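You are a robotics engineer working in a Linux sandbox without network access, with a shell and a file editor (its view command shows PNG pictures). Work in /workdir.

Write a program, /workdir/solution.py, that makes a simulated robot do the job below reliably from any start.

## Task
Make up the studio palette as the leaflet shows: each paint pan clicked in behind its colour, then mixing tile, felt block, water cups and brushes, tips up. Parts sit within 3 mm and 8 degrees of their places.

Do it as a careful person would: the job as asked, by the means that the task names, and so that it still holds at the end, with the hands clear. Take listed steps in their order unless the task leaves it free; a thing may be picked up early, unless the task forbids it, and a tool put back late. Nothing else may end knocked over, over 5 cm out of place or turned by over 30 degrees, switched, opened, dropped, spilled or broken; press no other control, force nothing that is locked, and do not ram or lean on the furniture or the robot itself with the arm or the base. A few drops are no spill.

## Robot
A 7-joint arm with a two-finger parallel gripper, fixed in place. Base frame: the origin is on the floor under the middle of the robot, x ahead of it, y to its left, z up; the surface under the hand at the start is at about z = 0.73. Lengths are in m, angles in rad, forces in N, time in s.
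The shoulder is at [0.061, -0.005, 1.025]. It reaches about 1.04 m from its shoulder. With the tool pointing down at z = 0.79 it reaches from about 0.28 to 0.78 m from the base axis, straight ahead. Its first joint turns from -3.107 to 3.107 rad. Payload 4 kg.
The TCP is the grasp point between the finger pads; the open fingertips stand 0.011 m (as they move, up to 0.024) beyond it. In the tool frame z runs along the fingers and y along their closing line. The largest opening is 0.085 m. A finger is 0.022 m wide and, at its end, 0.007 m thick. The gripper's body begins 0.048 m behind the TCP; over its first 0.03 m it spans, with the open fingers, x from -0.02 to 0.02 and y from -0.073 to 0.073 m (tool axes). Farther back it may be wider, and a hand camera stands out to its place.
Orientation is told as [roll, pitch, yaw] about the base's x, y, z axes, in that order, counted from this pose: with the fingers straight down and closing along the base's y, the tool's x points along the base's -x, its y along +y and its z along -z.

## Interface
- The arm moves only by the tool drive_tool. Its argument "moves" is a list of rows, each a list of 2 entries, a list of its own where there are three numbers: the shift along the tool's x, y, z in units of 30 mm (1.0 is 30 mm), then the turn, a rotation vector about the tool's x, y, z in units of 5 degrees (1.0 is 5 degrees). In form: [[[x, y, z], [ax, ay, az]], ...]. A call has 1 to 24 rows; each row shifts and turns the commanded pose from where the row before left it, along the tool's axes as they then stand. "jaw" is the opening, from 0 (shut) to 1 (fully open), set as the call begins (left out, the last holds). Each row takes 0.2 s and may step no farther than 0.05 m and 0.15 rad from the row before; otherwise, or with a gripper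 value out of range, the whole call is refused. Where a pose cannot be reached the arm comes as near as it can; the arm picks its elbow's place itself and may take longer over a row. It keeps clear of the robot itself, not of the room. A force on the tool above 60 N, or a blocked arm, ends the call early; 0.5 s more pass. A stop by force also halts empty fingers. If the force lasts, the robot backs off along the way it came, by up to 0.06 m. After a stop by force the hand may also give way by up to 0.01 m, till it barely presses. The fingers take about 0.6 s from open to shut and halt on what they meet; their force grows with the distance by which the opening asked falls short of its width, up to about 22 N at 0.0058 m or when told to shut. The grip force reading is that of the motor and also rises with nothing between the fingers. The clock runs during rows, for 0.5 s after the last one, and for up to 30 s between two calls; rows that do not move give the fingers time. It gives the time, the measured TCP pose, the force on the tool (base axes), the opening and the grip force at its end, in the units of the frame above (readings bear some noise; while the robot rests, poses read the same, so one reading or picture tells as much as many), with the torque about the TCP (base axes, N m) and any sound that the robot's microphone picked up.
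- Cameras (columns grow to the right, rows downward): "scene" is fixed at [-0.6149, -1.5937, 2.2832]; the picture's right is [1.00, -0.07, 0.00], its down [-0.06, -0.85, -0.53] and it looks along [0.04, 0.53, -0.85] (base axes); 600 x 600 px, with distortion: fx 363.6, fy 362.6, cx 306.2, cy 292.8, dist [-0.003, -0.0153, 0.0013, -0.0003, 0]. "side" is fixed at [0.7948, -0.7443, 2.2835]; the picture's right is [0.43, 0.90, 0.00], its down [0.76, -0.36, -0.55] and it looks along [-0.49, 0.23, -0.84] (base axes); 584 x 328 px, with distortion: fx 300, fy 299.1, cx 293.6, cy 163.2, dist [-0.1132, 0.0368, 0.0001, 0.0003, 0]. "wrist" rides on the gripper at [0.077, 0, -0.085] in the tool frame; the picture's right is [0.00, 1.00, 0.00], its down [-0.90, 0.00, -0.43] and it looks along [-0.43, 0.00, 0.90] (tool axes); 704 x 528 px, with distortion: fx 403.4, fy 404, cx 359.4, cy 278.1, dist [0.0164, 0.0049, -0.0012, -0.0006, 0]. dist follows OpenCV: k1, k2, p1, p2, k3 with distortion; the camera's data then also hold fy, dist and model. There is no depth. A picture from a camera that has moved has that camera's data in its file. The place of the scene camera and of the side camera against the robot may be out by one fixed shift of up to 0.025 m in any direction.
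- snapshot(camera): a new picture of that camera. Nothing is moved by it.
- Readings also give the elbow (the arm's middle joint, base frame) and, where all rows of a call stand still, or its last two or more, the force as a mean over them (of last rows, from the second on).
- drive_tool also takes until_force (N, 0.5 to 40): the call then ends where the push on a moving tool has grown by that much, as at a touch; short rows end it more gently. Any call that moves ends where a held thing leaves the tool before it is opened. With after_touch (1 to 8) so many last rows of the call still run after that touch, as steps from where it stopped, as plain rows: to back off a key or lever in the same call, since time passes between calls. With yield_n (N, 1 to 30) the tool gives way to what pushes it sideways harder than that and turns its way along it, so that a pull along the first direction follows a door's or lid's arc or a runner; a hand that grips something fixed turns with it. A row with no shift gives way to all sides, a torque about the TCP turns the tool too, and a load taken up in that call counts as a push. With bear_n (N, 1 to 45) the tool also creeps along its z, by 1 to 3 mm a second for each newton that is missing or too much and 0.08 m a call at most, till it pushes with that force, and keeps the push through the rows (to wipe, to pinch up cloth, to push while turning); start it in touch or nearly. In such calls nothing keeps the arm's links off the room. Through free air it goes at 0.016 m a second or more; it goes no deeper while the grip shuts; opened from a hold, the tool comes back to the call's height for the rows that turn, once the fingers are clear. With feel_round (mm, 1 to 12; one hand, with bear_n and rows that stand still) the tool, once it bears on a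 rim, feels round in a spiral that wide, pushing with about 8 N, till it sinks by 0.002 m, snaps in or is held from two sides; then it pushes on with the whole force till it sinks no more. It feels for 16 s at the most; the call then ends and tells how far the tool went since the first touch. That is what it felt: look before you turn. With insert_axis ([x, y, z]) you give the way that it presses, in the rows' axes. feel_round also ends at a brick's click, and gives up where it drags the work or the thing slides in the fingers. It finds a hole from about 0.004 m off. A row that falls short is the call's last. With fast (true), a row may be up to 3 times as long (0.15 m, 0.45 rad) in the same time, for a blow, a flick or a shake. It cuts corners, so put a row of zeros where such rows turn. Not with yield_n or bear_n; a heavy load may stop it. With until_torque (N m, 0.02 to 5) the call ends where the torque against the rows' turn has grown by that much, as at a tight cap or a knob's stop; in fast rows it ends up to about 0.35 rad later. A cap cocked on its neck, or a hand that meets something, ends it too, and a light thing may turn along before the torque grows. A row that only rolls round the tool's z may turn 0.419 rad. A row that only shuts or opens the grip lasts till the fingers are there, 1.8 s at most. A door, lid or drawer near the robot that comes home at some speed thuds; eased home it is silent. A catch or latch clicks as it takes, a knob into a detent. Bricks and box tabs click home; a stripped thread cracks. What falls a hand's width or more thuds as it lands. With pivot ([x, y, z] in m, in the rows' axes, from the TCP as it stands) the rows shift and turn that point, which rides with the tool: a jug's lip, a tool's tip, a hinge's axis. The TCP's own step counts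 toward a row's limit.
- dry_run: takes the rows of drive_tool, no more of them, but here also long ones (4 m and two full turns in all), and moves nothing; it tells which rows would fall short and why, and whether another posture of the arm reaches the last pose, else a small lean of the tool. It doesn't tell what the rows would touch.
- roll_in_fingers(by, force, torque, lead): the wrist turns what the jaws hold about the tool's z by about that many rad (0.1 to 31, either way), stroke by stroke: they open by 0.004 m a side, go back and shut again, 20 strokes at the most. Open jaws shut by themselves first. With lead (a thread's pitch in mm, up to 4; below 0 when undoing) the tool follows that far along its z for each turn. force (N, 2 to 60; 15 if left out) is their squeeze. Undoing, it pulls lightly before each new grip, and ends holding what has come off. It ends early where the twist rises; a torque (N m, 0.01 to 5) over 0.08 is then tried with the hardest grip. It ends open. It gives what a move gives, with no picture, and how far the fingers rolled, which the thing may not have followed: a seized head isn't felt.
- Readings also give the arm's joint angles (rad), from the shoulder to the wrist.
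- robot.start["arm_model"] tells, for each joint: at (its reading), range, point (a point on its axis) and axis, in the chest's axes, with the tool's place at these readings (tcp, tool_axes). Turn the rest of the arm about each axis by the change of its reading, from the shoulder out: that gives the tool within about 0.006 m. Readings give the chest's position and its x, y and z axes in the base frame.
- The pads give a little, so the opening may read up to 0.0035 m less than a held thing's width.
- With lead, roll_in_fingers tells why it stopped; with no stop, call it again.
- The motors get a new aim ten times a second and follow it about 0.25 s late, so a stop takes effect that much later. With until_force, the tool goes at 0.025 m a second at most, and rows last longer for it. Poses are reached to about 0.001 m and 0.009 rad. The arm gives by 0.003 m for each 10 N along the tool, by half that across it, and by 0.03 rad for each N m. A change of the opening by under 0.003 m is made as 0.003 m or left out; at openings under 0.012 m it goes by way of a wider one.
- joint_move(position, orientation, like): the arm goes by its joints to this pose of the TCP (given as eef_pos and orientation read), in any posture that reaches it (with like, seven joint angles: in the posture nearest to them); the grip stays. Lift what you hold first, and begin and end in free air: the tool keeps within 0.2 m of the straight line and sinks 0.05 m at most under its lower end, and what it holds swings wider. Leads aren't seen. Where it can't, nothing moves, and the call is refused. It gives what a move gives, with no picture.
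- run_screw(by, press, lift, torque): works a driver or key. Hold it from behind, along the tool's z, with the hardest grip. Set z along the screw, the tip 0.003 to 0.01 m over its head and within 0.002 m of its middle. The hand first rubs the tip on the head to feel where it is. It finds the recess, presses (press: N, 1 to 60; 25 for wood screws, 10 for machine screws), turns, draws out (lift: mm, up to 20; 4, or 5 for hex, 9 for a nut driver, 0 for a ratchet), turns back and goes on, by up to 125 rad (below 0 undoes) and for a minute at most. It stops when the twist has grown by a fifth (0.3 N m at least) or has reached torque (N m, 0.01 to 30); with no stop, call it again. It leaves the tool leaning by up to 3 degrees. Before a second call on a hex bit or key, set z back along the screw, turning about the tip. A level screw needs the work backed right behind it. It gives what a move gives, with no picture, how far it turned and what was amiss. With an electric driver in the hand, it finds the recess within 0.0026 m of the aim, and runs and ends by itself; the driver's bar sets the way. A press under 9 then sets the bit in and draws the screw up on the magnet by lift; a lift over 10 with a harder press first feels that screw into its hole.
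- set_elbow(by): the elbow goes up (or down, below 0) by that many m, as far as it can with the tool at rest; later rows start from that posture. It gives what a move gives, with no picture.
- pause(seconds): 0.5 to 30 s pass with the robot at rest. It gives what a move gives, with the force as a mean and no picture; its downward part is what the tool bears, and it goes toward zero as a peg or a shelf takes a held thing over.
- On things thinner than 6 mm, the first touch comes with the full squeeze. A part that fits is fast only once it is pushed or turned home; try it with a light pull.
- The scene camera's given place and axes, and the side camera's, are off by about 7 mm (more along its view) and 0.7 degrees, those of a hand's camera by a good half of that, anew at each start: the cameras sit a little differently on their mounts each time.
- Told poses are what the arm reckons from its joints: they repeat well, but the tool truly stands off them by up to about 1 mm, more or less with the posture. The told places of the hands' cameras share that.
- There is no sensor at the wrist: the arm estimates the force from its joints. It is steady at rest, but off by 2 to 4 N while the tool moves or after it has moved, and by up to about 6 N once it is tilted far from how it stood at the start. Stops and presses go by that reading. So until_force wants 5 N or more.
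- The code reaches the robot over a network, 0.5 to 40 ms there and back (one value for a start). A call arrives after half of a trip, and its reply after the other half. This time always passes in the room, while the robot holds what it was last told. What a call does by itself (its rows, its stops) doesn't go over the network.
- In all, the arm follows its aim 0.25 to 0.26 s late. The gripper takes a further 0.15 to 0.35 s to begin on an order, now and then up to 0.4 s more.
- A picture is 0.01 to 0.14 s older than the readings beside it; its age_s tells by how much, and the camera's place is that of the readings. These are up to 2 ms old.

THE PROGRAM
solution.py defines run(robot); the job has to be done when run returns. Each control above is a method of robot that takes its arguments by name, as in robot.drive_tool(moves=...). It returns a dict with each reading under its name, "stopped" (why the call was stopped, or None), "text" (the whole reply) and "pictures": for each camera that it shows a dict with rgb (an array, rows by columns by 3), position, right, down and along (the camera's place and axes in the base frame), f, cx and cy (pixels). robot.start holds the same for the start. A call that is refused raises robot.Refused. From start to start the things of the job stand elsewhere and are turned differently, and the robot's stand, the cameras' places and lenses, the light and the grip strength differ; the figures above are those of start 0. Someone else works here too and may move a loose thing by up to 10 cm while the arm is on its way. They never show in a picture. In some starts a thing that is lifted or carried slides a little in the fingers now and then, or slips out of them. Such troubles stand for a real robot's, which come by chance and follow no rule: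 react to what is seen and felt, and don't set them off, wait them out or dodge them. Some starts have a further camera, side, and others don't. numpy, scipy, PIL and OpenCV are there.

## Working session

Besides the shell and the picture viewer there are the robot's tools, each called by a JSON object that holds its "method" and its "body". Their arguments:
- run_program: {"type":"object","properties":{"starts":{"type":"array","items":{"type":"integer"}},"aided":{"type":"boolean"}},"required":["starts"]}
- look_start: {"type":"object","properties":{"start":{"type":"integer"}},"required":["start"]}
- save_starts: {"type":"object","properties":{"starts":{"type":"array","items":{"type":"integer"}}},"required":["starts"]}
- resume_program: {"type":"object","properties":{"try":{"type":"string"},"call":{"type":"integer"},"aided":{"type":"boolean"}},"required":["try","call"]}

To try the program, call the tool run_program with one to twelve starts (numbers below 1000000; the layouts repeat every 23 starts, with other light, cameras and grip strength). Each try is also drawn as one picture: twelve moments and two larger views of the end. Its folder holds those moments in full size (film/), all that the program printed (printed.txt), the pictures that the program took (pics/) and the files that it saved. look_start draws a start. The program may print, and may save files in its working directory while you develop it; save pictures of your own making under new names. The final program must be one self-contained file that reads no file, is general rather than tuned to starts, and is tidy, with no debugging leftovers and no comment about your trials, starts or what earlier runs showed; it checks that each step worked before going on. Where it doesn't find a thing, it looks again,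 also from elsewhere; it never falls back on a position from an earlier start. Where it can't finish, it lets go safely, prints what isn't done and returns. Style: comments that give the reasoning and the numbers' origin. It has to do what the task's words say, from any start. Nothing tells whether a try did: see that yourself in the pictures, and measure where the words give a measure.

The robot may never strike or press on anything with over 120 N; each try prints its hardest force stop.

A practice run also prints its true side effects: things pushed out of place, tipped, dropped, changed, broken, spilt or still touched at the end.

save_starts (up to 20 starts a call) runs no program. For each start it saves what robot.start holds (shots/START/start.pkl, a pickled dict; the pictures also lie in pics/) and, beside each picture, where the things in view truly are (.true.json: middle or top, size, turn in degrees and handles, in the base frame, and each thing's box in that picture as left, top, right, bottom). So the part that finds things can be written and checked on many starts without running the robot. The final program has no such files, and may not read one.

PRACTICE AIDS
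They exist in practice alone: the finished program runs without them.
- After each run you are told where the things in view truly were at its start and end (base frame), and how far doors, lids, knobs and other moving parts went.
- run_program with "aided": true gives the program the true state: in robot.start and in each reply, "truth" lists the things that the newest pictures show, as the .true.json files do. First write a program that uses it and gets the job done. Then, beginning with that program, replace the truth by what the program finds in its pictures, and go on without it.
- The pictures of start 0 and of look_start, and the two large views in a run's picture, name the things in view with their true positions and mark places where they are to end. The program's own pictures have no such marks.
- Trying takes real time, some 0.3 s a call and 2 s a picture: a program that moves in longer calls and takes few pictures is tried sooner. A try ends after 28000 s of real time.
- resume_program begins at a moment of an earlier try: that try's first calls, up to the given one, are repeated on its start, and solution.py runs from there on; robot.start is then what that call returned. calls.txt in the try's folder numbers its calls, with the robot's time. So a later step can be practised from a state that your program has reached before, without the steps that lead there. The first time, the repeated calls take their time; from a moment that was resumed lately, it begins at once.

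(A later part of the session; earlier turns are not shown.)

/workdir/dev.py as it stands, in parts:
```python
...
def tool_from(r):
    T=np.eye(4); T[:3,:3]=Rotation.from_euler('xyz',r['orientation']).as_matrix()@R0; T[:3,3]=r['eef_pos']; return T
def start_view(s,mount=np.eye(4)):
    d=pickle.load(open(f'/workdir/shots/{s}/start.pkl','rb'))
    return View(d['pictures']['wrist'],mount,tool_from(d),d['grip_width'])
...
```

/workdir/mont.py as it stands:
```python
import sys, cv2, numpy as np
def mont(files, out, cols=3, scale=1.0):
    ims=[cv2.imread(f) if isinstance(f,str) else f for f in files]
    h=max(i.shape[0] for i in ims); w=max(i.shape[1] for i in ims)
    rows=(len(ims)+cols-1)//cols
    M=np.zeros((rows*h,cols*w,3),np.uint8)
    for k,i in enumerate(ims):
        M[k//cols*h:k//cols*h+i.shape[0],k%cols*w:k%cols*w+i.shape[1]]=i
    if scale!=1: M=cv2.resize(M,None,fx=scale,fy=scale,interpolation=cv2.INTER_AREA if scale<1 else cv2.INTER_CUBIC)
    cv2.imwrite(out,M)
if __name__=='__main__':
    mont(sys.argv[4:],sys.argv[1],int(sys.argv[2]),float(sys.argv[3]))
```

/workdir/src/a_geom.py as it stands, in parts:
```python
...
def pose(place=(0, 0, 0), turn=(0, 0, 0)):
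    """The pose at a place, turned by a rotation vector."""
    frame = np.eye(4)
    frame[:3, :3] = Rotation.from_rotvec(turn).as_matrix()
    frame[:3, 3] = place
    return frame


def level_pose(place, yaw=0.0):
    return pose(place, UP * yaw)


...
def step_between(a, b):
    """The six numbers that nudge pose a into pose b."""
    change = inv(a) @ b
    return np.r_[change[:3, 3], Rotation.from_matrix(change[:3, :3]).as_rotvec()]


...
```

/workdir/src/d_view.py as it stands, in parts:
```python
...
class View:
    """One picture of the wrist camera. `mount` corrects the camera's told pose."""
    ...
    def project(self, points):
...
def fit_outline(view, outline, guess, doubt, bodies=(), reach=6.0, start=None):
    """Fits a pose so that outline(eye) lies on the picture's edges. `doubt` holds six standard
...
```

View /workdir/v/a.png

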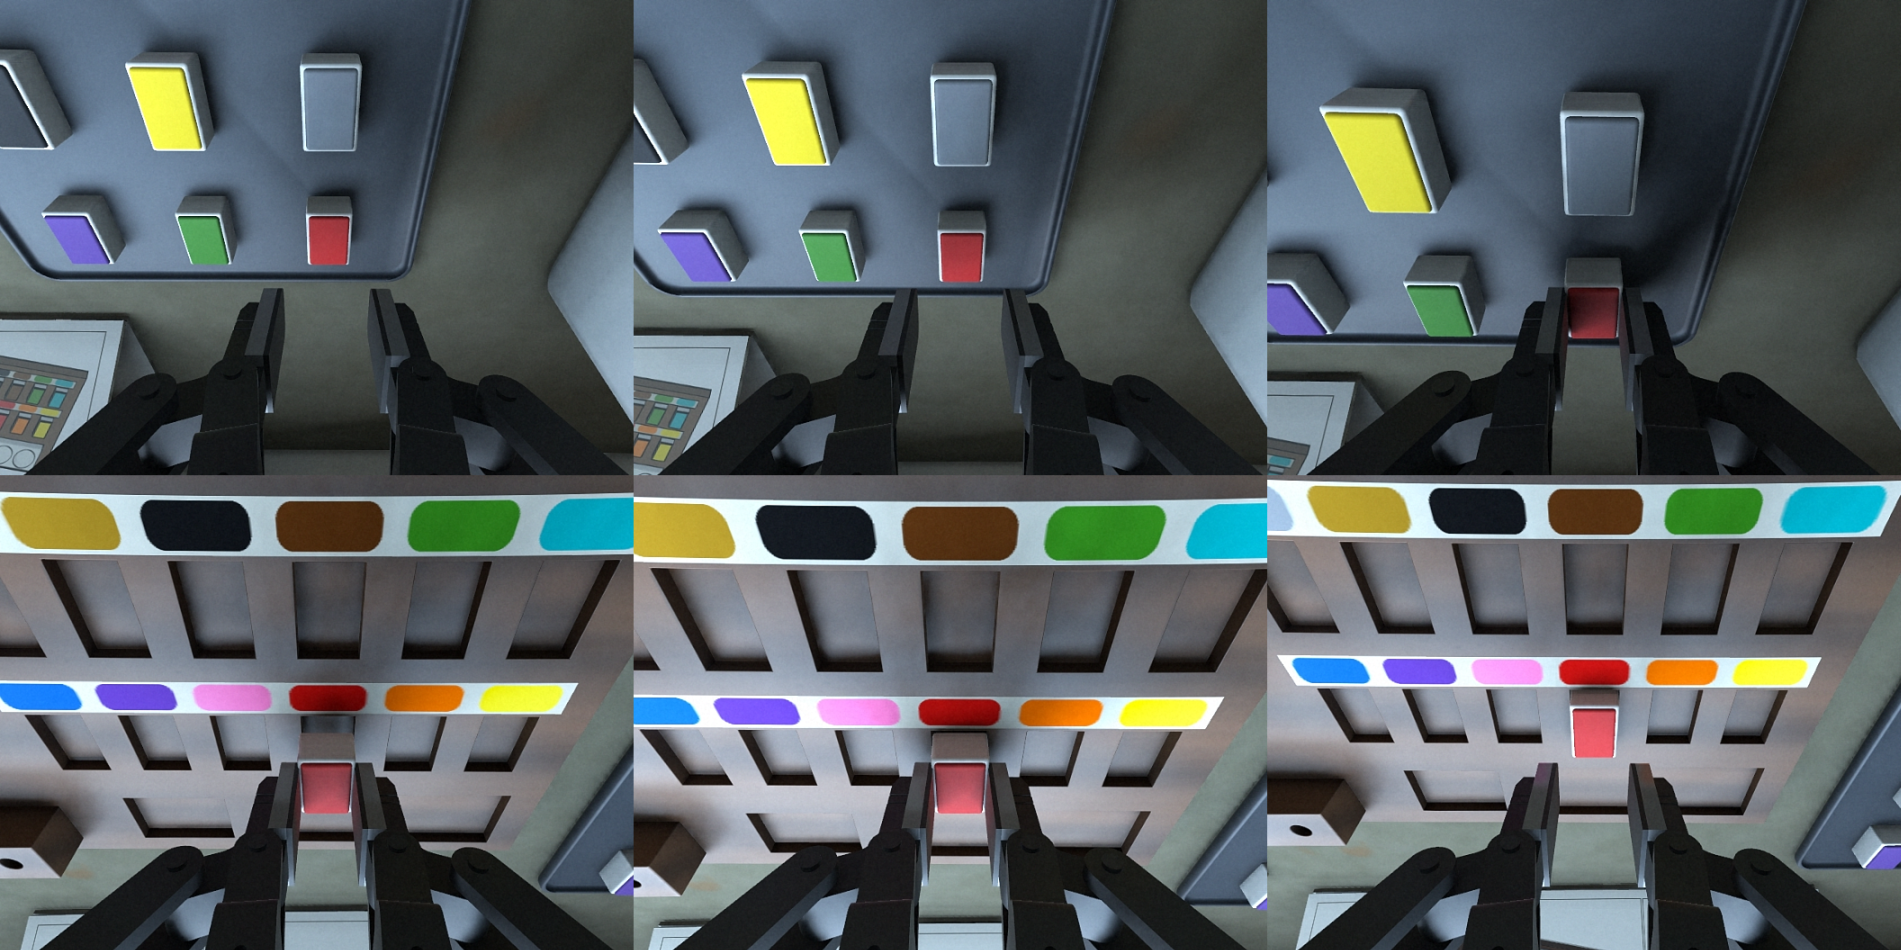

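View /workdir/v/b.png

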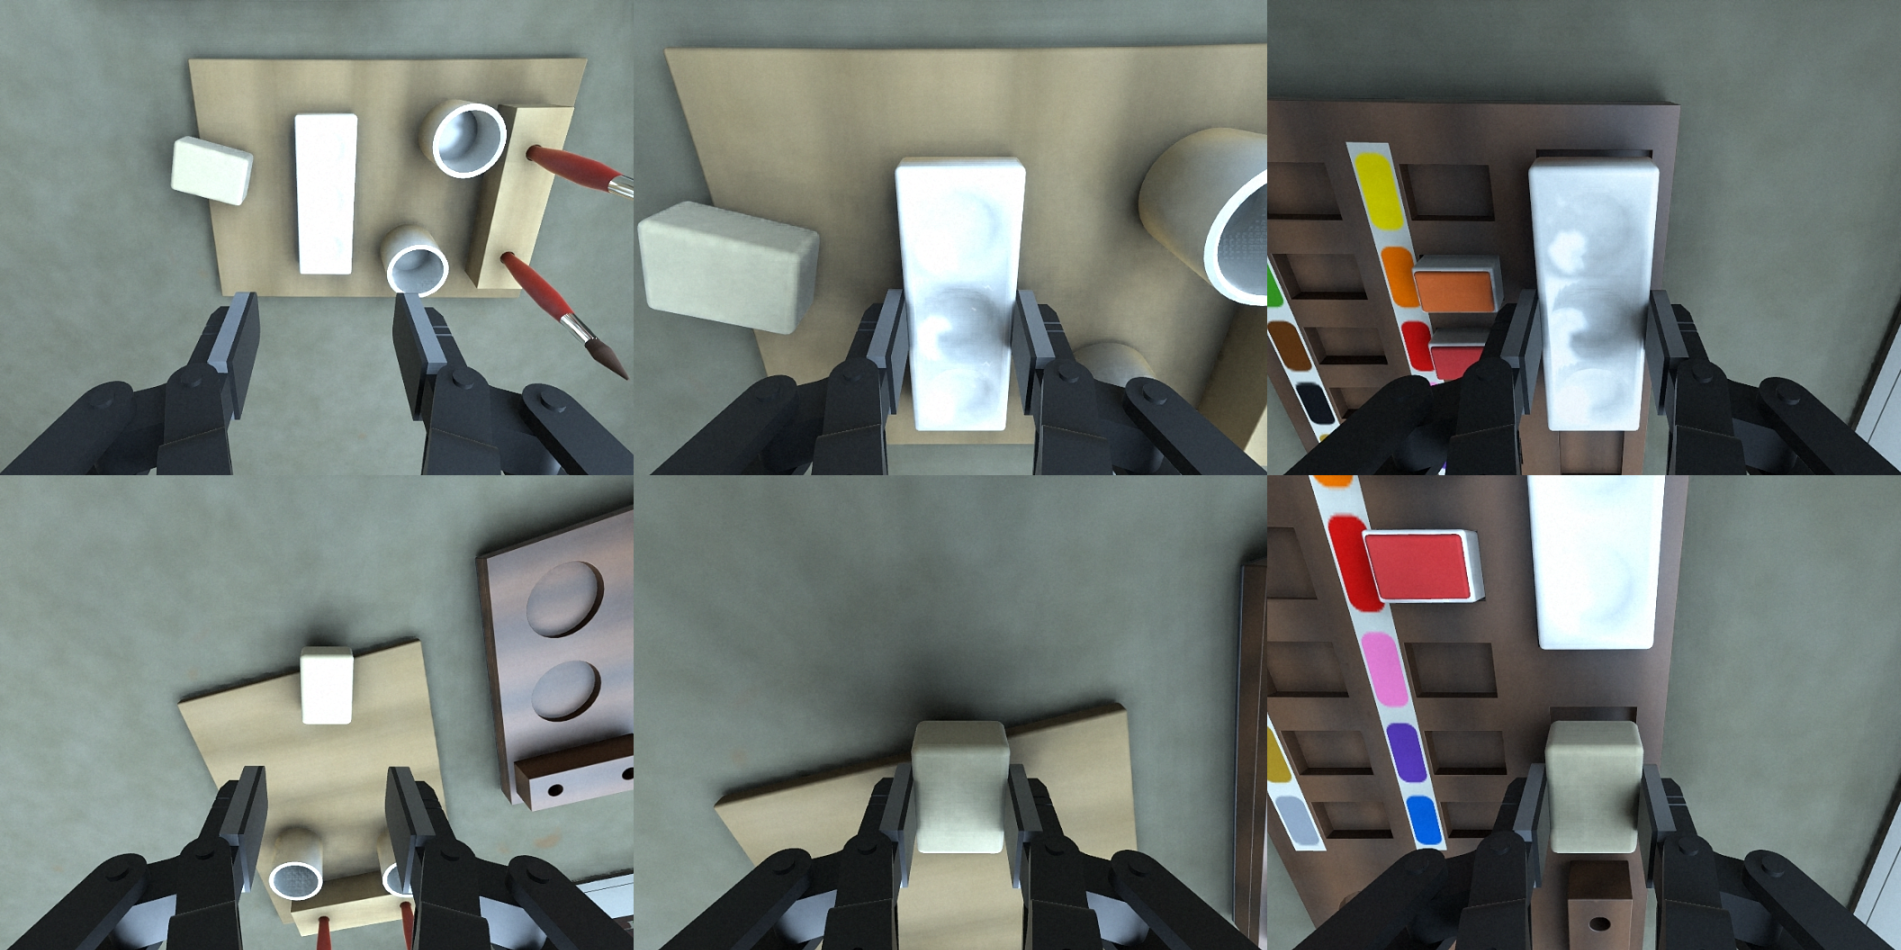

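View /workdir/v/c.png

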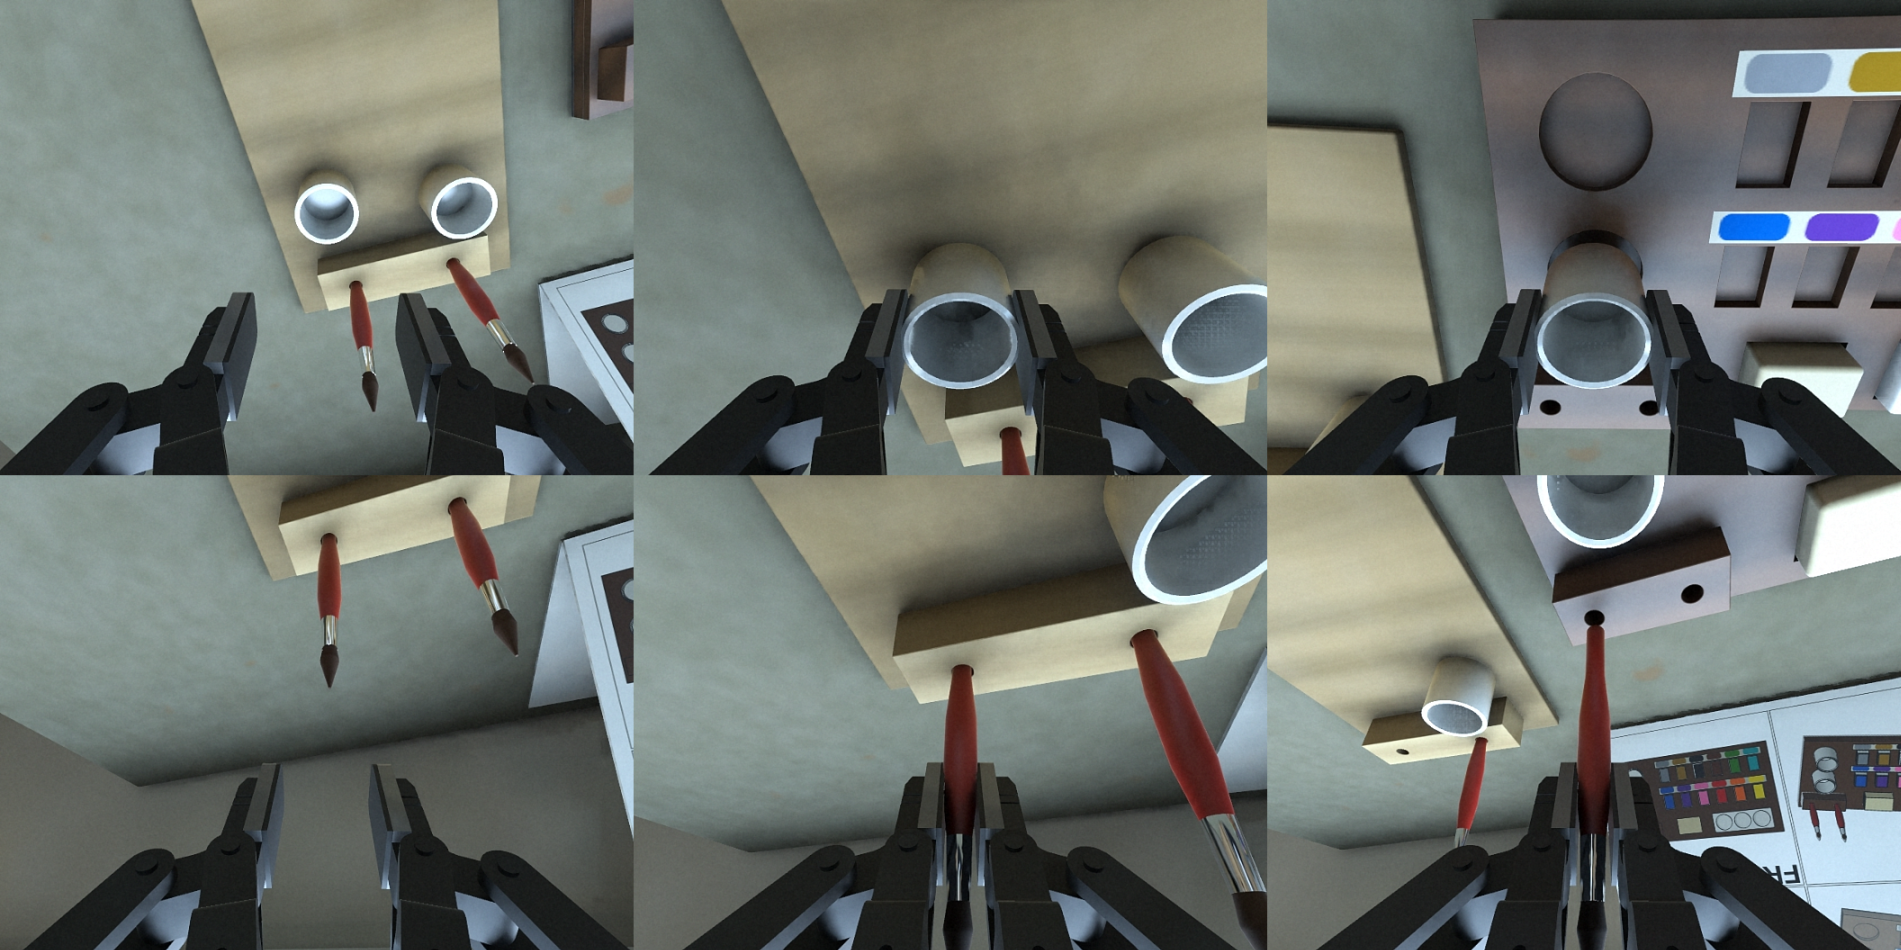

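```bash
cd /workdir && cut -c1-200 runs/006_start0/printed.txt | head -70; python -c "
from dev import *
L=pickle.load(open('runs/006_start0/log.pkl','rb'))
print(L[5]['state']['text']); print(L[5]['state']['stopped'])
print(L[6]['state']['text']); print(L[2]['state']['text'])
d=pickle.load(open('shots/0/start.pkl','rb')); print(d.keys()); print(d['arm_model'])
"
```

```text
== red
go [0.5257 0.2499 0.9996] err [ 0.1 -0.2  0. ] [0. 0. 0.] adj [ 0.1 -0.1  0.   0.   0.   0. ]  1.3 [0.1, -0.2, 0.2] [0.17, -0.1, 0.13] 0.0852 0.1 None [0.237, 0.604, -0.464, 1.234, 0.262, 1.361, 2.457
go [0.697 0.416 0.81 ] err [ 0.2 -0.7  0.4] [ 4. -0. -2.] adj [ 0.3 -0.3  0.2  0.6 -0.3 -1.6]  3.8 [-0.1, 0.8, -1.1] [-0.51, 0.48, -0.51] 0.0316 0.0 None [0.559, 1.203, -0.309, 0.62, 0.485, 1.155, 2.3
go [0.697  0.416  0.7975] err [-0.2 -0.2  0.3] [ 4. -0. -4.] adj [-0.  -0.   0.1  0.8  0.3 -0.9]  4.7 [-0.4, 1.4, 0.4] None 0.0316 0.1 None [0.559, 1.215, -0.305, 0.634, 0.489, 1.131, 2.328] []
go [0.697  0.416  0.7675] err [-0.9  1.  -0.2] [-6.  2.  5.] adj [-0.3  0.3 -0.1 -0.3  0.4  1.4]  5.9 [-0.3, 0.6, 0.6] None 0.0316 0.1 None [0.564, 1.255, -0.297, 0.642, 0.497, 1.089, 2.321] []
go [0.697  0.416  0.7675] err [ 0.3 -0.3  0.1] [-6.  2.  5.] adj [ 0.  -0.1 -0.  -0.8 -0.3  0.7]  7.1 [-0.1, 0.4, 1.0] None 0.0199 21.6 None [0.562, 1.255, -0.298, 0.641, 0.497, 1.091, 2.323] []
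go [0.697 0.416 0.81 ] err [ 0.1  0.1 -0.5] [ 2.  2. -3.] adj [ 0.   0.  -0.1  0.2  0.4 -0.5]  8.3 [0.1, 0.3, -0.9] None 0.0199 21.4 None [0.56, 1.206, -0.309, 0.616, 0.485, 1.157, 2.337] []
go [0.5716 0.1181 0.81  ] err [-0.5 -0.3  0.2] [-3.  2.  5.] adj [-0.1 -0.   0.1 -0.3  0.2  0. ]  10.8 [-0.6, 0.7, -0.7] None 0.0199 21.4 None [0.089, 0.681, -0.272, 1.82, 0.579, 0.478, 2.323] []
go [0.5716 0.1181 0.7915] err [ 0.2 -0.6  0. ] [-2.  2. -2.] adj [ 0.  -0.1  0.  -0.2  0.1  0.1]  11.7 [-0.6, 0.0, 0.8] None 0.0199 21.8 None [0.113, 0.714, -0.237, 1.831, 0.604, 0.429, 2.286] []
go [0.5716 0.1181 0.7865] err [ 0.2  0.4 -0.5] [-3.  2. -2.] adj [ 0.   0.1 -0.1  0.1  0.1 -0.1]  12.8 [-0.7, -0.5, 0.3] None 0.0199 21.9 None [0.122, 0.724, -0.229, 1.833, 0.611, 0.417, 2.278] []
go [0.5716 0.1181 0.7685] err [ 0.5  0.3 13.9] [-2.  2. -2.] adj [ 0.5  0.3 13.9 -0.1  0.1 -0.1] stopped in row 4: the force on the tool changed by 14.2 [0.2, 0.2, 0.9] None 0.0199 21.4 None [0.124, 0
foot at 0.7489
go [0.5721 0.1184 0.7812] err [-0.3 -0.4  0.9] [-2. -0. -1.] adj [-0.2 -0.2  0.5 -0.1 -0.  -0.1]  15.3 [-0.1, 0.9, 3.0] [-0.41, 1.17, 2.73] 0.0199 21.5 None [0.126, 0.73, -0.22, 1.836, 0.62, 0.403, 2.
foot at 0.7486
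go [0.5719 0.1182 0.7805] err [-0.1 -0.2 -0.2] [-2.  2. -2.] adj [-0.1 -0.1 -0.1 -0.1  0.1 -0.1]  16.4 [-0.8, -0.6, 1.0] [-0.64, -0.22, 0.79] 0.0199 21.7 None [0.126, 0.735, -0.22, 1.836, 0.621, 0.401
foot at 0.7468
go [0.5719 0.1181 0.7792] err [ 0.2 -0.  -0.1] [-2.  2. -1.] adj [ 0.1 -0.  -0.  -0.1  0.1 -0.1]  17.5 [-0.3, 0.3, 0.6] [-0.32, 0.15, 0.69] 0.0199 21.9 None [0.127, 0.737, -0.216, 1.836, 0.623, 0.398,
foot at 0.7456
go [0.5719 0.1181 0.778 ] err [0.2 0.1 0.7] [-2. -0. -2.] adj [ 0.   0.   0.1 -0.1 -0.  -0.1]  18.6 [-0.6, 0.0, 3.3] [-0.49, 0.15, 3.08] 0.0199 21.7 None [0.129, 0.737, -0.216, 1.836, 0.623, 0.396, 2.
foot at 0.7452
go [0.572  0.1181 0.7769] err [0.1 0.1 1.8] [-2. -0. -2.] adj [ 0.   0.   0.3 -0.1 -0.  -0.1]  19.7 [-0.8, -0.1, 5.4] [-0.97, -0.03, 5.29] 0.0199 21.7 None [0.131, 0.737, -0.215, 1.838, 0.625, 0.396, 
foot at 0.7452
go [0.572  0.1181 0.776 ] err [0.1 0.1 2.6] [-2. -0. -2.] adj [ 0.   0.   0.4 -0.1 -0.  -0.1]  20.8 [-2.1, -0.5, 9.0] [-2.11, -0.34, 8.53] 0.0199 21.8 None [0.131, 0.737, -0.213, 1.838, 0.625, 0.394, 
foot at 0.7451
go [0.572  0.1182 0.7764] err [-0.3 -0.3 -0.5] [-2.  3. -2.] adj [-0.  -0.  -0.1 -0.1  0.2 -0.1]  22.6 [-1.8, -0.5, 4.3] None 0.026 0.0 None [0.129, 0.744, -0.215, 1.836, 0.627, 0.391, 2.262] []
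go [0.572  0.1181 0.81  ] err [-0.2  0.1 -1.4] [-2.  2. -1.] adj [-0.   0.  -0.2 -0.1  0.1 -0.1]  23.7 [-0.6, 1.5, -1.7] None 0.026 0.0 None [0.086, 0.686, -0.279, 1.819, 0.593, 0.478, 2.304] []
== orange
go [0.572  0.1181 0.81  ] err [-0.1 -0.  -1.1] [-2.  2. -1.] adj [-0.  -0.  -0.1 -0.1  0.1 -0.1]  24.4 [-0.4, 1.4, -1.6] None 0.026 0.1 None [0.086, 0.684, -0.279, 1.819, 0.593, 0.478, 2.304] []
go [0.528 0.304 0.81 ] err [-0.1 -0.1 -1. ] [0. 0. 1.] adj [-0.  -0.  -0.2 -0.4 -0.1  0.1]  26.3 [0.5, -1.4, 0.2] [0.43, -1.01, 0.03] 0.0319 0.1 None [0.346, 0.876, -0.426, 1.389, 0.396, 0.962, 2.281]
go [0.528  0.304  0.7955] err [ 0.2  0.  -0.9] [0. 0. 1.] adj [ 0.   0.  -0.1 -0.3 -0.1 -0. ]  27.3 [-0.8, -0.9, 1.9] None 0.0319 0.1 None [0.347, 0.895, -0.419, 1.4, 0.405, 0.932, 2.274] []
go [0.528  0.304  0.7655] err [-0.2 -0.3 -0.3] [0. 0. 1.] adj [-0.  -0.  -0.  -0.1 -0.   0.1]  28.2 [0.4, -0.5, 0.9] None 0.0319 0.0 None [0.354, 0.941, -0.403, 1.417, 0.426, 0.871, 2.258] []
go [0.528  0.304  0.7655] err [-0.1 -0.3 -0.2] [0. 0. 1.] adj [-0.  -0.  -0.  -0.1 -0.   0.1]  29.5 [0.8, -0.5, 0.4] None 0.0199 21.7 None [0.354, 0.941, -0.403, 1.415, 0.426, 0.873, 2.258] []
go [0.528 0.304 0.81 ] err [ 0.7 -0.3 -0.1] [2. 0. 1.] adj [ 0.1 -0.  -0.   0.1  0.  -0.1]  30.6 [-0.8, -0.5, -0.8] None 0.0199 21.8 None [0.339, 0.876, -0.435, 1.388, 0.403, 0.965, 2.278] []
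go [0.5782 0.1528 0.81  ] err [-0.3 -0.4 -0.3] [ 2. -0.  0.] adj [-0.  -0.  -0.   0.2 -0.  -0.1]  32.1 [-0.7, -0.6, 0.3] None 0.0199 21.6 None [0.04, 0.841, -0.433, 1.468, 0.401, 0.92, 2.506] []
go [0.5782 0.1528 0.7895] err [-0.3 -0.  -0.6] [ 2. -0.  0.] adj [-0.  -0.  -0.1  0.2  0.  -0. ]  33.2 [0.6, -1.1, 0.1] None 0.0199 21.3 None [0.045, 0.874, -0.421, 1.48, 0.417, 0.878, 2.494] []
go [0.5782 0.1528 0.7845] err [ 0.4 -0.  -0.2] [2. 2. 0.] adj [ 0.  -0.  -0.   0.1  0.1  0. ]  34.3 [-0.6, 0.1, 1.0] None 0.0199 21.8 None [0.047, 0.881, -0.419, 1.478, 0.421, 0.871, 2.492] []
go [0.5782 0.1528 0.7665] err [ 0.7 -0.3 14.2] [2. 2. 0.] adj [ 0.7 -0.3 14.2  0.1  0.1  0. ] stopped in row 4: the force on the tool changed by 35.6 [0.4, -0.8, 1.0] None 0.0199 21.8 None [0.047, 0.8
foot at 0.7492
go [0.5789 0.1525 0.7795] err [-0.1  0.1  1.1] [ 2. -0.  0.] adj [-0.1  0.1  0.6  0.1 -0.   0. ]  36.7 [0.0, -0.4, 3.2] [-0.22, -0.48, 2.97] 0.0199 22.0 None [0.049, 0.888, -0.417, 1.482, 0.424, 0.862
foot at 0.7491
go [0.5788 0.1526 0.7789] err [-0.   0.   1.7] [0. 0. 0.] adj [-0.   0.   0.6  0.   0.   0. ]  37.9 [-0.9, -0.4, 4.9] [-0.75, -0.49, 4.96] 0.0199 21.6 None [0.049, 0.887, -0.415, 1.482, 0.426, 0.862, 
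foot at 0.7491
go [0.5788 0.1526 0.7782] err [-0.1  0.1  2.4] [-0. -2.  0.] adj [-0.   0.   0.6 -0.  -0.1  0. ]  39.0 [-1.3, -0.5, 6.4] [-1.38, -0.65, 6.72] 0.0199 22.3 None [0.051, 0.887, -0.415, 1.482, 0.426, 0.86
foot at 0.7491
go [0.5788 0.1526 0.7776] err [-0.1  0.1  2.9] [-0. -3. -1.] adj [-0.   0.   0.6 -0.  -0.2 -0. ]  40.1 [-2.9, -1.1, 10.2] [-2.65, -1.09, 10.05] 0.0199 22.0 None [0.051, 0.887, -0.415, 1.484, 0.428, 0.
foot at 0.749
go [0.5788 0.1526 0.777 ] err [-0.2  0.1  3.4] [-0. -3. -1.] adj [-0.   0.   0.6 -0.  -0.2 -0. ]  41.2 [-3.3, -1.1, 12.0] [-3.38, -1.34, 12.03] 0.0199 21.9 None [0.051, 0.887, -0.415, 1.485, 0.428, 0.
foot at 0.7489
go [0.5787 0.1526 0.7764] err [-0.2  0.2  3.9] [-0. -5. -1.] adj [-0.   0.   0.6 -0.  -0.3 -0. ]  42.3 [-4.0, -1.5, 13.8] [-4.04, -1.57, 13.74] 0.0199 21.7 None [0.051, 0.887, -0.415, 1.487, 0.428, 0.
foot at 0.7488
go [0.5787 0.1527 0.777 ] err [-0.1  1.2 -2.2] [-0. -5.  1.] adj [-0.   0.2 -0.3 -0.  -0.3  0.1]  44.0 [0.8, 1.1, 2.9] None 0.0256 0.0 None [0.054, 0.895, -0.412, 1.489, 0.433, 0.845, 2.478] []
go [0.5787 0.1528 0.81  ] err [-0.7 -0.6 -3.2] [0. 4. 1.] adj [-0.1 -0.1 -0.4  0.1  0.2  0.1]  45.2 [1.1, -0.4, -0.3] None 0.026 0.0 None [0.037, 0.85, -0.44, 1.463, 0.41, 0.923, 2.501] []
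== tile
go [0.5786 0.1527 0.9   ] err [ 0.1 -0.2 -2.2] [2. 2. 1.] adj [ 0.  -0.  -0.2  0.2  0.1  0.1]  46.4 [0.0, -1.1, 0.1] None 0.026 0.0 None [0.01, 0.735, -0.497, 1.367, 0.358, 1.133, 2.545] []
go [ 0.583 -0.221  0.9  ] err [ 0.5 -0.8 -3.5] [2. 3. 4.] adj [ 0.2 -0.3 -1.2  2.5  0.2  0.5]  50.0 [-0.4, -0.3, 0.7] [-0.31, 0.33, 0.42] 0.0499 0.2 None [-0.449, 0.744, -0.089, 1.255, 0.066, 1.15, 1.
go [ 0.583 -0.221  0.798] err [-0.1  0.6 -2. ] [0. 5. 4.] adj [ 0.   0.1 -0.5  1.   0.3  0.1]  51.3 [0.4, -0.6, 0.8] None 0.0499 0.1 None [-0.435, 0.867, -0.063, 1.363, 0.061, 0.918, 1.843] []
go [ 0.583 -0.221  0.768] err [-0.1 -0.2 -1.5] [0. 5. 4.] adj [-0.   0.  -0.3  0.6  0.3  0.1]  52.2 [-0.5, -0.9, 1.4] None 0.0499 0.1 None [-0.436, 0.913, -0.063, 1.375, 0.068, 0.859, 1.84] []
go [ 0.583 -0.221  0.768] err [ 0.1 -0.1 -1.1] [ 2. -2. -5.] adj [-0.   0.  -0.2  0.4 -0.1 -0.1]  54.0 [1.6, 0.1, 3.1] None 0.0379 21.8 None [-0.438, 0.909, -0.063, 1.382, 0.065, 0.852, 1.834] []
go [ 0.583 -0.221  0.9  ] err [-0.5  0.5 -1.1] [ 2. -2. -5.] adj [-0.1  0.  -0.2  0.3 -0.2 -0.3]  56.0 [0.4, -0.8, -1.4] None 0.0379 21.8 None [-0.449, 0.735, -0.087, 1.264, 0.063, 1.145, 1.836] []
go [0.63   0.1454 0.9   ] err [ 0.3 -0.5 -2.8] [-2.  2.  3.] adj [ 0.1  0.  -0.5 -0.9  0.5 -0.1]  58.5 [-0.1, -1.0, -1.4] None 0.0379 21.6 None [0.199, 0.787, -0.098, 1.164, 0.077, 1.196, 1.229] []
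go [0.63   0.1454 0.788 ] err [-0.3  0.3 -1.5] [0. 0. 3.] adj [-0.1  0.  -0.2 -0.4  0.2  0.2]  60.4 [-0.6, -1.4, -1.6] None 0.0379 22.3 None [0.213, 0.92, -0.07, 1.283, 0.068, 0.942, 1.234] []
go [0.63   0.1454 0.783 ] err [ 0.1  0.2 -1.4] [0. 0. 3.] adj [ 0.   0.  -0.2 -0.3  0.1  0.1]  61.5 [-0.4, -0.5, -0.1] None 0.0379 22.0 None [0.211, 0.927, -0.07, 1.283, 0.068, 0.935, 1.232] []
go [0.63   0.1454 0.765 ] err [-0.5  0.3  8.2] [-2.  0.  3.] adj [-0.5  0.3  8.2 -0.1  0.   0.1] stopped in row 5: the force on the tool changed by 63.1 [-0.6, 0.3, 1.8] None 0.0379 21.9 None [0.213, 
foot at 0.7432
go [0.6295 0.1457 0.7732] err [-0.  0.  0.] [-2.  0.  3.] adj [-0.   0.   0.  -0.1  0.   0.1]  64.4 [-0.4, 0.2, 1.6] None 0.0444 0.0 None [0.213, 0.939, -0.068, 1.286, 0.072, 0.918, 1.229] []
go [0.6295 0.1457 0.9   ] err [ 0.6 -0.2  0.1] [0. 0. 3.] adj [ 0.2 -0.1  0.   0.   0.1  0.1]  66.5 [-1.0, 0.0, 0.7] None 0.0444 0.1 None [0.204, 0.784, -0.091, 1.161, 0.068, 1.201, 1.234] []
== felt
go [0.6297 0.1456 0.9   ] err [ 0.4 -0.1 -0.3] [-2. -0.  3.] adj [ 0.1 -0.  -0.1 -0.1  0.1  0.1]  67.3 [-0.9, -0.2, 0.6] [-0.88, -0.13, 0.73] 0.0444 0.0 None [0.204, 0.784, -0.089, 1.161, 0.068, 1.201
go [ 0.511 -0.195  0.88 ] err [0.  0.  0.8] [ 1. -4. -1.] adj [-0.   0.   0.3 -0.4 -0.1 -0. ]  70.2 [-0.4, -0.1, -0.2] [0.28, 0.02, 0.09] 0.0444 0.0 None [-0.679, 0.641, -0.428, 1.588, 0.302, 0.976, 2
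go [ 0.511 -0.195  0.8  ] err [-0.1  0.2 -0.6] [-1. -2. -1.] adj [-0.   0.  -0.2  0.2 -0.2 -0.1]  71.5 [0.9, -1.0, 1.3] None 0.0444 0.1 None [-0.688, 0.778, -0.447, 1.665, 0.436, 0.798, 2.834] []
time_s: 14.2
eef_pos: [0.5721, 0.1184, 0.7824]
orientation: [-0.002, -0.26, -0.048]
ft_force: [0.2, 0.2, 0.9]
moment: [-0.08, -0.02, 0.01]
grip_width: 0.0199
gripper_force: 21.4
joint angles: [0.124, 0.731, -0.223, 1.833, 0.618, 0.408, 2.271]
elbow: [0.3379, 0.0288, 1.3389]
joints allow a turn about the tool's z of: [6.283, -1.222]
chest position: [0.0, 0.0, 1.0248]
chest axes: [[1.0, 0.0, 0.0], [0.0, 1.0, 0.0], [0.0, 0.0, 1.0]]
stopped in row 4: the force on the tool changed by as much as was asked; the commanded pose now lies on the row's line, as far along as the tool got
stopped in row 4: the force on the tool changed by as much as was asked; the commanded pose now lies on the row's line, as far along as the tool got
time_s: 22.6
eef_pos: [0.5717, 0.1179, 0.7759]
orientation: [-0.002, -0.259, -0.048]
ft_force: [-1.8, -0.5, 4.3]
moment: [-0.08, -0.15, 0.17]
grip_width: 0.026
gripper_force: 0.0
joint angles: [0.129, 0.744, -0.215, 1.836, 0.627, 0.391, 2.262]
elbow: [0.3421, 0.0309, 1.3361]
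joints allow a turn about the tool's z of: [6.283, -1.222]
chest position: [-0.0001, 0.0, 1.0248]
chest axes: [[1.0, 0.0, 0.0001], [0.0, 1.0, 0.0], [-0.0001, 0.0, 1.0]]
time_s: 7.1
eef_pos: [0.6973, 0.4157, 0.7676]
orientation: [-0.006, -0.26, 0.007]
ft_force: [-0.1, 0.4, 1.0]
moment: [-0.05, -0.08, 0.07]
grip_width: 0.0199
gripper_force: 21.6
joint angles: [0.562, 1.255, -0.298, 0.641, 0.497, 1.091, 2.323]
elbow: [0.4009, 0.2081, 1.157]
joints allow a turn about the tool's z of: [5.76, -0.873]
chest position: [0.0, 0.0, 1.0248]
chest axes: [[1.0, 0.0, 0.0], [0.0, 1.0, 0.0], [0.0, 0.0, 1.0]]
dict_keys(['stopped', 'text', 'time_s', 'eef_pos', 'orientation', 'ft_force', 'moment', 'grip_width', 'gripper_force', 'joint angles', 'elbow', 'chest position', 'chest axes', 'pictures', 'arm_model'])
{'at': [0.23736, 0.60388, -0.46408, 1.23412, 0.2618, 1.36101, 2.45777], 'range': [[-3.05433, 3.05433], [-2.19911, 2.19911], [-3.05433, 3.05433], [0.03491, 2.53073], [-3.05433, 3.05433], [-2.04204, 2.04204], [-3.05433, 3.05433]], 'point': [[0.06, 0.0, -0.1284], [0.0613, -0.0052, 0.0], [0.1789, 0.0167, 0.1732], [0.2914, 0.0497, 0.348], [0.4458, 0.1836, 0.3064], [0.526, 0.2492, 0.2844], [0.5259, 0.2495, 0.1169]], 'axis': [[0.0, 0.0, 1.0], [-0.2351, 0.972, 0.0], [-0.552, -0.1335, -0.8231], [-0.5683, 0.7826, 0.2542], [-0.7583, -0.618, 0.2074], [-0.6316, 0.7753, 0.001], [-0.0001, -0.0013, 1.0]], 'slides': [False, False, False, False, False, False, False], 'tcp': [0.5259, 0.2497, -0.0251], 'tool_axes': [[-1.0, 0.0001, -0.0001], [0.0001, 1.0, 0.0013], [0.0001, 0.0013, -1.0]]}
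```

```bash
cd /workdir && cat > cal0.py <<'EOF'
from dev import *
def views(run,mount):
    L=pickle.load(open(f'runs/{run}_start0/log.pkl','rb')); V=[]
    for l in L:
        p=l['pictures']['wrist']
        if 'state' in l: T=tool_from(l['state']); w=l['state']['grip_width']
        else:
            ax=np.stack([p['right'],p['down'],p['along']],1); C=pose(p['position'],Rotation.from_matrix(ax).as_rotvec())
            T=C@inv(CT); w=0.085
        V.append(View(p,mount,T,w))
    return V
v=start_view(0); CT=inv(v.tool)@v.told
if __name__=='__main__':
    print(np.round(CT,4))
    M0=pose(np.array([-0.5,-2.3,-1.2])*MM,np.array([-9,-3,-1.7])*1e-3)
    P0=level_pose((0.5661,0.0633,0.745),-92.64*DEG)
    V=[views('004',M0)[i] for i in (4,5,6,7,12,13,14,15)]+[views('005',M0)[i] for i in (11,12,13,14)]
    F=[fit_outline(v,palette_outline,P0,np.r_[[3*MM]*3,.02,.02,.02],v.hand,6) for v in V]
    for f in F: print(np.round(step_between(P0,f.frame)*1e3,1),round(f.agreement,2),round(f.in_view,2))
    seen=[inv(v.camera)@f.frame for v,f in zip(V,F)]
    def res(x,z):
        P=level_pose((x[6],x[7],z),x[8]); M=pose(x[:3],x[3:6])
        return np.concatenate([step_between(P,v.told@M@s)/np.r_[[.4*MM]*3,[2e-3]*3] for v,s in zip(V,seen)])
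    r=least_squares(res,np.r_[np.zeros(6),.566,.063,-1.6],args=(0.75,),x_scale=1e-3)
    print(np.round(r.x*1e3,2)); print(np.round(r.fun.reshape(-1,6)*np.r_[[.4]*3,[2]*3],1))
    np.save('m0.npy',pose(r.x[:3],r.x[3:6]))
EOF
python cal0.py
```

```text
[[ 3.300e-03 -9.023e-01 -4.311e-01  7.640e-02]
 [ 1.000e+00  3.000e-03  1.300e-03 -1.000e-04]
 [ 1.000e-04 -4.311e-01  9.023e-01 -8.470e-02]
 [ 0.000e+00  0.000e+00  0.000e+00  1.000e+00]]
[-0.  -0.9 -1.2 -6.5  2.6  0.6] 0.97 1.0
[-0.3  0.   0.7  1.6  1.7  1.2] 0.98 0.9
[ 0.9  0.2 -0.4  0.4  0.   0.9] 0.96 0.66
[ 0.9  0.1 -0.7 -1.5  2.8 -0.9] 0.96 0.52
[-0.8 -0.4  0.  -0.9  1.9  2.3] 0.96 0.97
[-0.3 -0.3 -0.3 -0.9  1.6  1.4] 0.96 0.97
[ 0.3 -0.5 -0.3 -1.1 -0.9  2.1] 0.97 0.93
[-0.1 -0.2 -0.2 -0.2  0.7  3.3] 0.98 0.83
[ 1.4 -1.2 -0.4  0.7  0.6  9.2] 0.99 0.83
[ 1.5 -1.6 -0.4 -1.3  2.   8.7] 0.95 0.97
[ 1.7 -1.6 -0.1 -0.6  0.9  9.5] 0.98 0.72
[ 1.5 -1.7 -0.4 -1.   2.1  8.6] 0.97 0.67
[-9.00000e-01 -7.60000e-01 -6.27000e+00 -9.88000e+00 -3.44000e+00
 -1.96000e+00  5.65160e+02  6.26800e+01 -1.61293e+03]
[[-0.1 -0.6 -0.9 -5.6  2.1 -3.3]
 [-0.4  0.4  1.1  2.5  1.2 -2.7]
 [ 0.7  0.5 -0.1  1.3 -0.5 -3. ]
 [ 0.7  0.3 -0.4 -0.6  2.3 -4.8]
 [-0.9 -0.1  0.3 -0.   1.4 -1.6]
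 [-0.4  0.1  0.   0.   1.1 -2.5]
 [ 0.4  0.6  0.  -0.2 -0.4 -1.8]
 [-1.3  0.1  0.1 -0.6 -0.3 -0.6]
 [ 0.2 -0.9 -0.1  0.3 -0.4  5.3]
 [ 0.2 -0.1 -0.1 -2.2  2.5  4.8]
 [ 0.5 -0.1  0.2 -1.5  1.4  5.5]
 [ 0.3 -0.2 -0.1 -1.9  2.5  4.7]]
```

```bash
cd /workdir && python - <<'EOF'
import re
s=open('cal0.py').read()
s=s.replace("P=level_pose((x[6],x[7],z),x[8]); M=pose(x[:3],x[3:6])","Ps=[level_pose((x[6],x[7],z),x[8])]*8+[level_pose((x[9],x[10],z),x[11])]*4; M=pose(x[:3],x[3:6])")
s=s.replace("for v,s in zip(V,seen)])","for v,s,P in zip(V,seen,Ps)])").replace(".566,.063,-1.6]",".566,.063,-1.6,.566,.063,-1.6]")
open('cal0.py','w').write(s)
EOF
python cal0.py | tail -15
cat > fitpan.py <<'EOF'
from cal0 import *
M=np.load('m0.npy'); V=views('006',M); V4=views('004',M)
def crop(v,c,r=60,k=8):
    u=np.round(v.project(np.array(c))).astype(int)
    im=np.pad(v.rgb[:,:,::-1],((r,r),(r,r),(0,0)))[u[1]:u[1]+2*r,u[0]:u[0]+2*r]
    return cv2.resize(im.astype(np.uint8),None,fx=k,fy=k,interpolation=cv2.INTER_CUBIC)
if __name__=='__main__':
    mont([crop(V[2],(.644,.416,.745),80,4),crop(V[2],(.644,.36,.745),80,4),crop(V[2],(.702,.416,.745),80,4),crop(V[4],(.577,.118,.765),80,4),crop(V[28],(.575,.118,.755),80,4),crop(V[12],(.578,.153,.765),80,4)],'v/a.png',3,1)
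EOF
python fitpan.py
```

```text
[-4.30000e-01 -2.00000e-01 -6.01000e+00 -9.82000e+00 -4.02000e+00
 -8.90000e-01  5.65850e+02  6.31200e+01 -1.61669e+03  5.64470e+02
  6.19300e+01 -1.60905e+03]
[[ 0.  -0.6 -0.9 -5.7  2.  -0.7]
 [-0.4  0.2  1.1  2.4  1.1 -0.1]
 [ 0.8  0.5 -0.1  1.2 -0.5 -0.5]
 [ 0.7  0.3 -0.4 -0.6  2.3 -2.2]
 [-0.8 -0.2  0.3 -0.1  1.4  0.9]
 [-0.3 -0.   0.  -0.   1.1  0. ]
 [ 0.2 -0.1  0.  -0.2 -0.5  0.7]
 [-0.2 -0.1  0.1 -0.7 -0.2  1.9]
 [ 0.   0.2 -0.1  0.2 -0.3  0.2]
 [-0.1 -0.  -0.1 -2.1  2.6 -0.3]
 [ 0.2  0.1  0.2 -1.4  1.4  0.5]
 [-0.1 -0.2 -0.1 -1.9  2.6 -0.3]]
```

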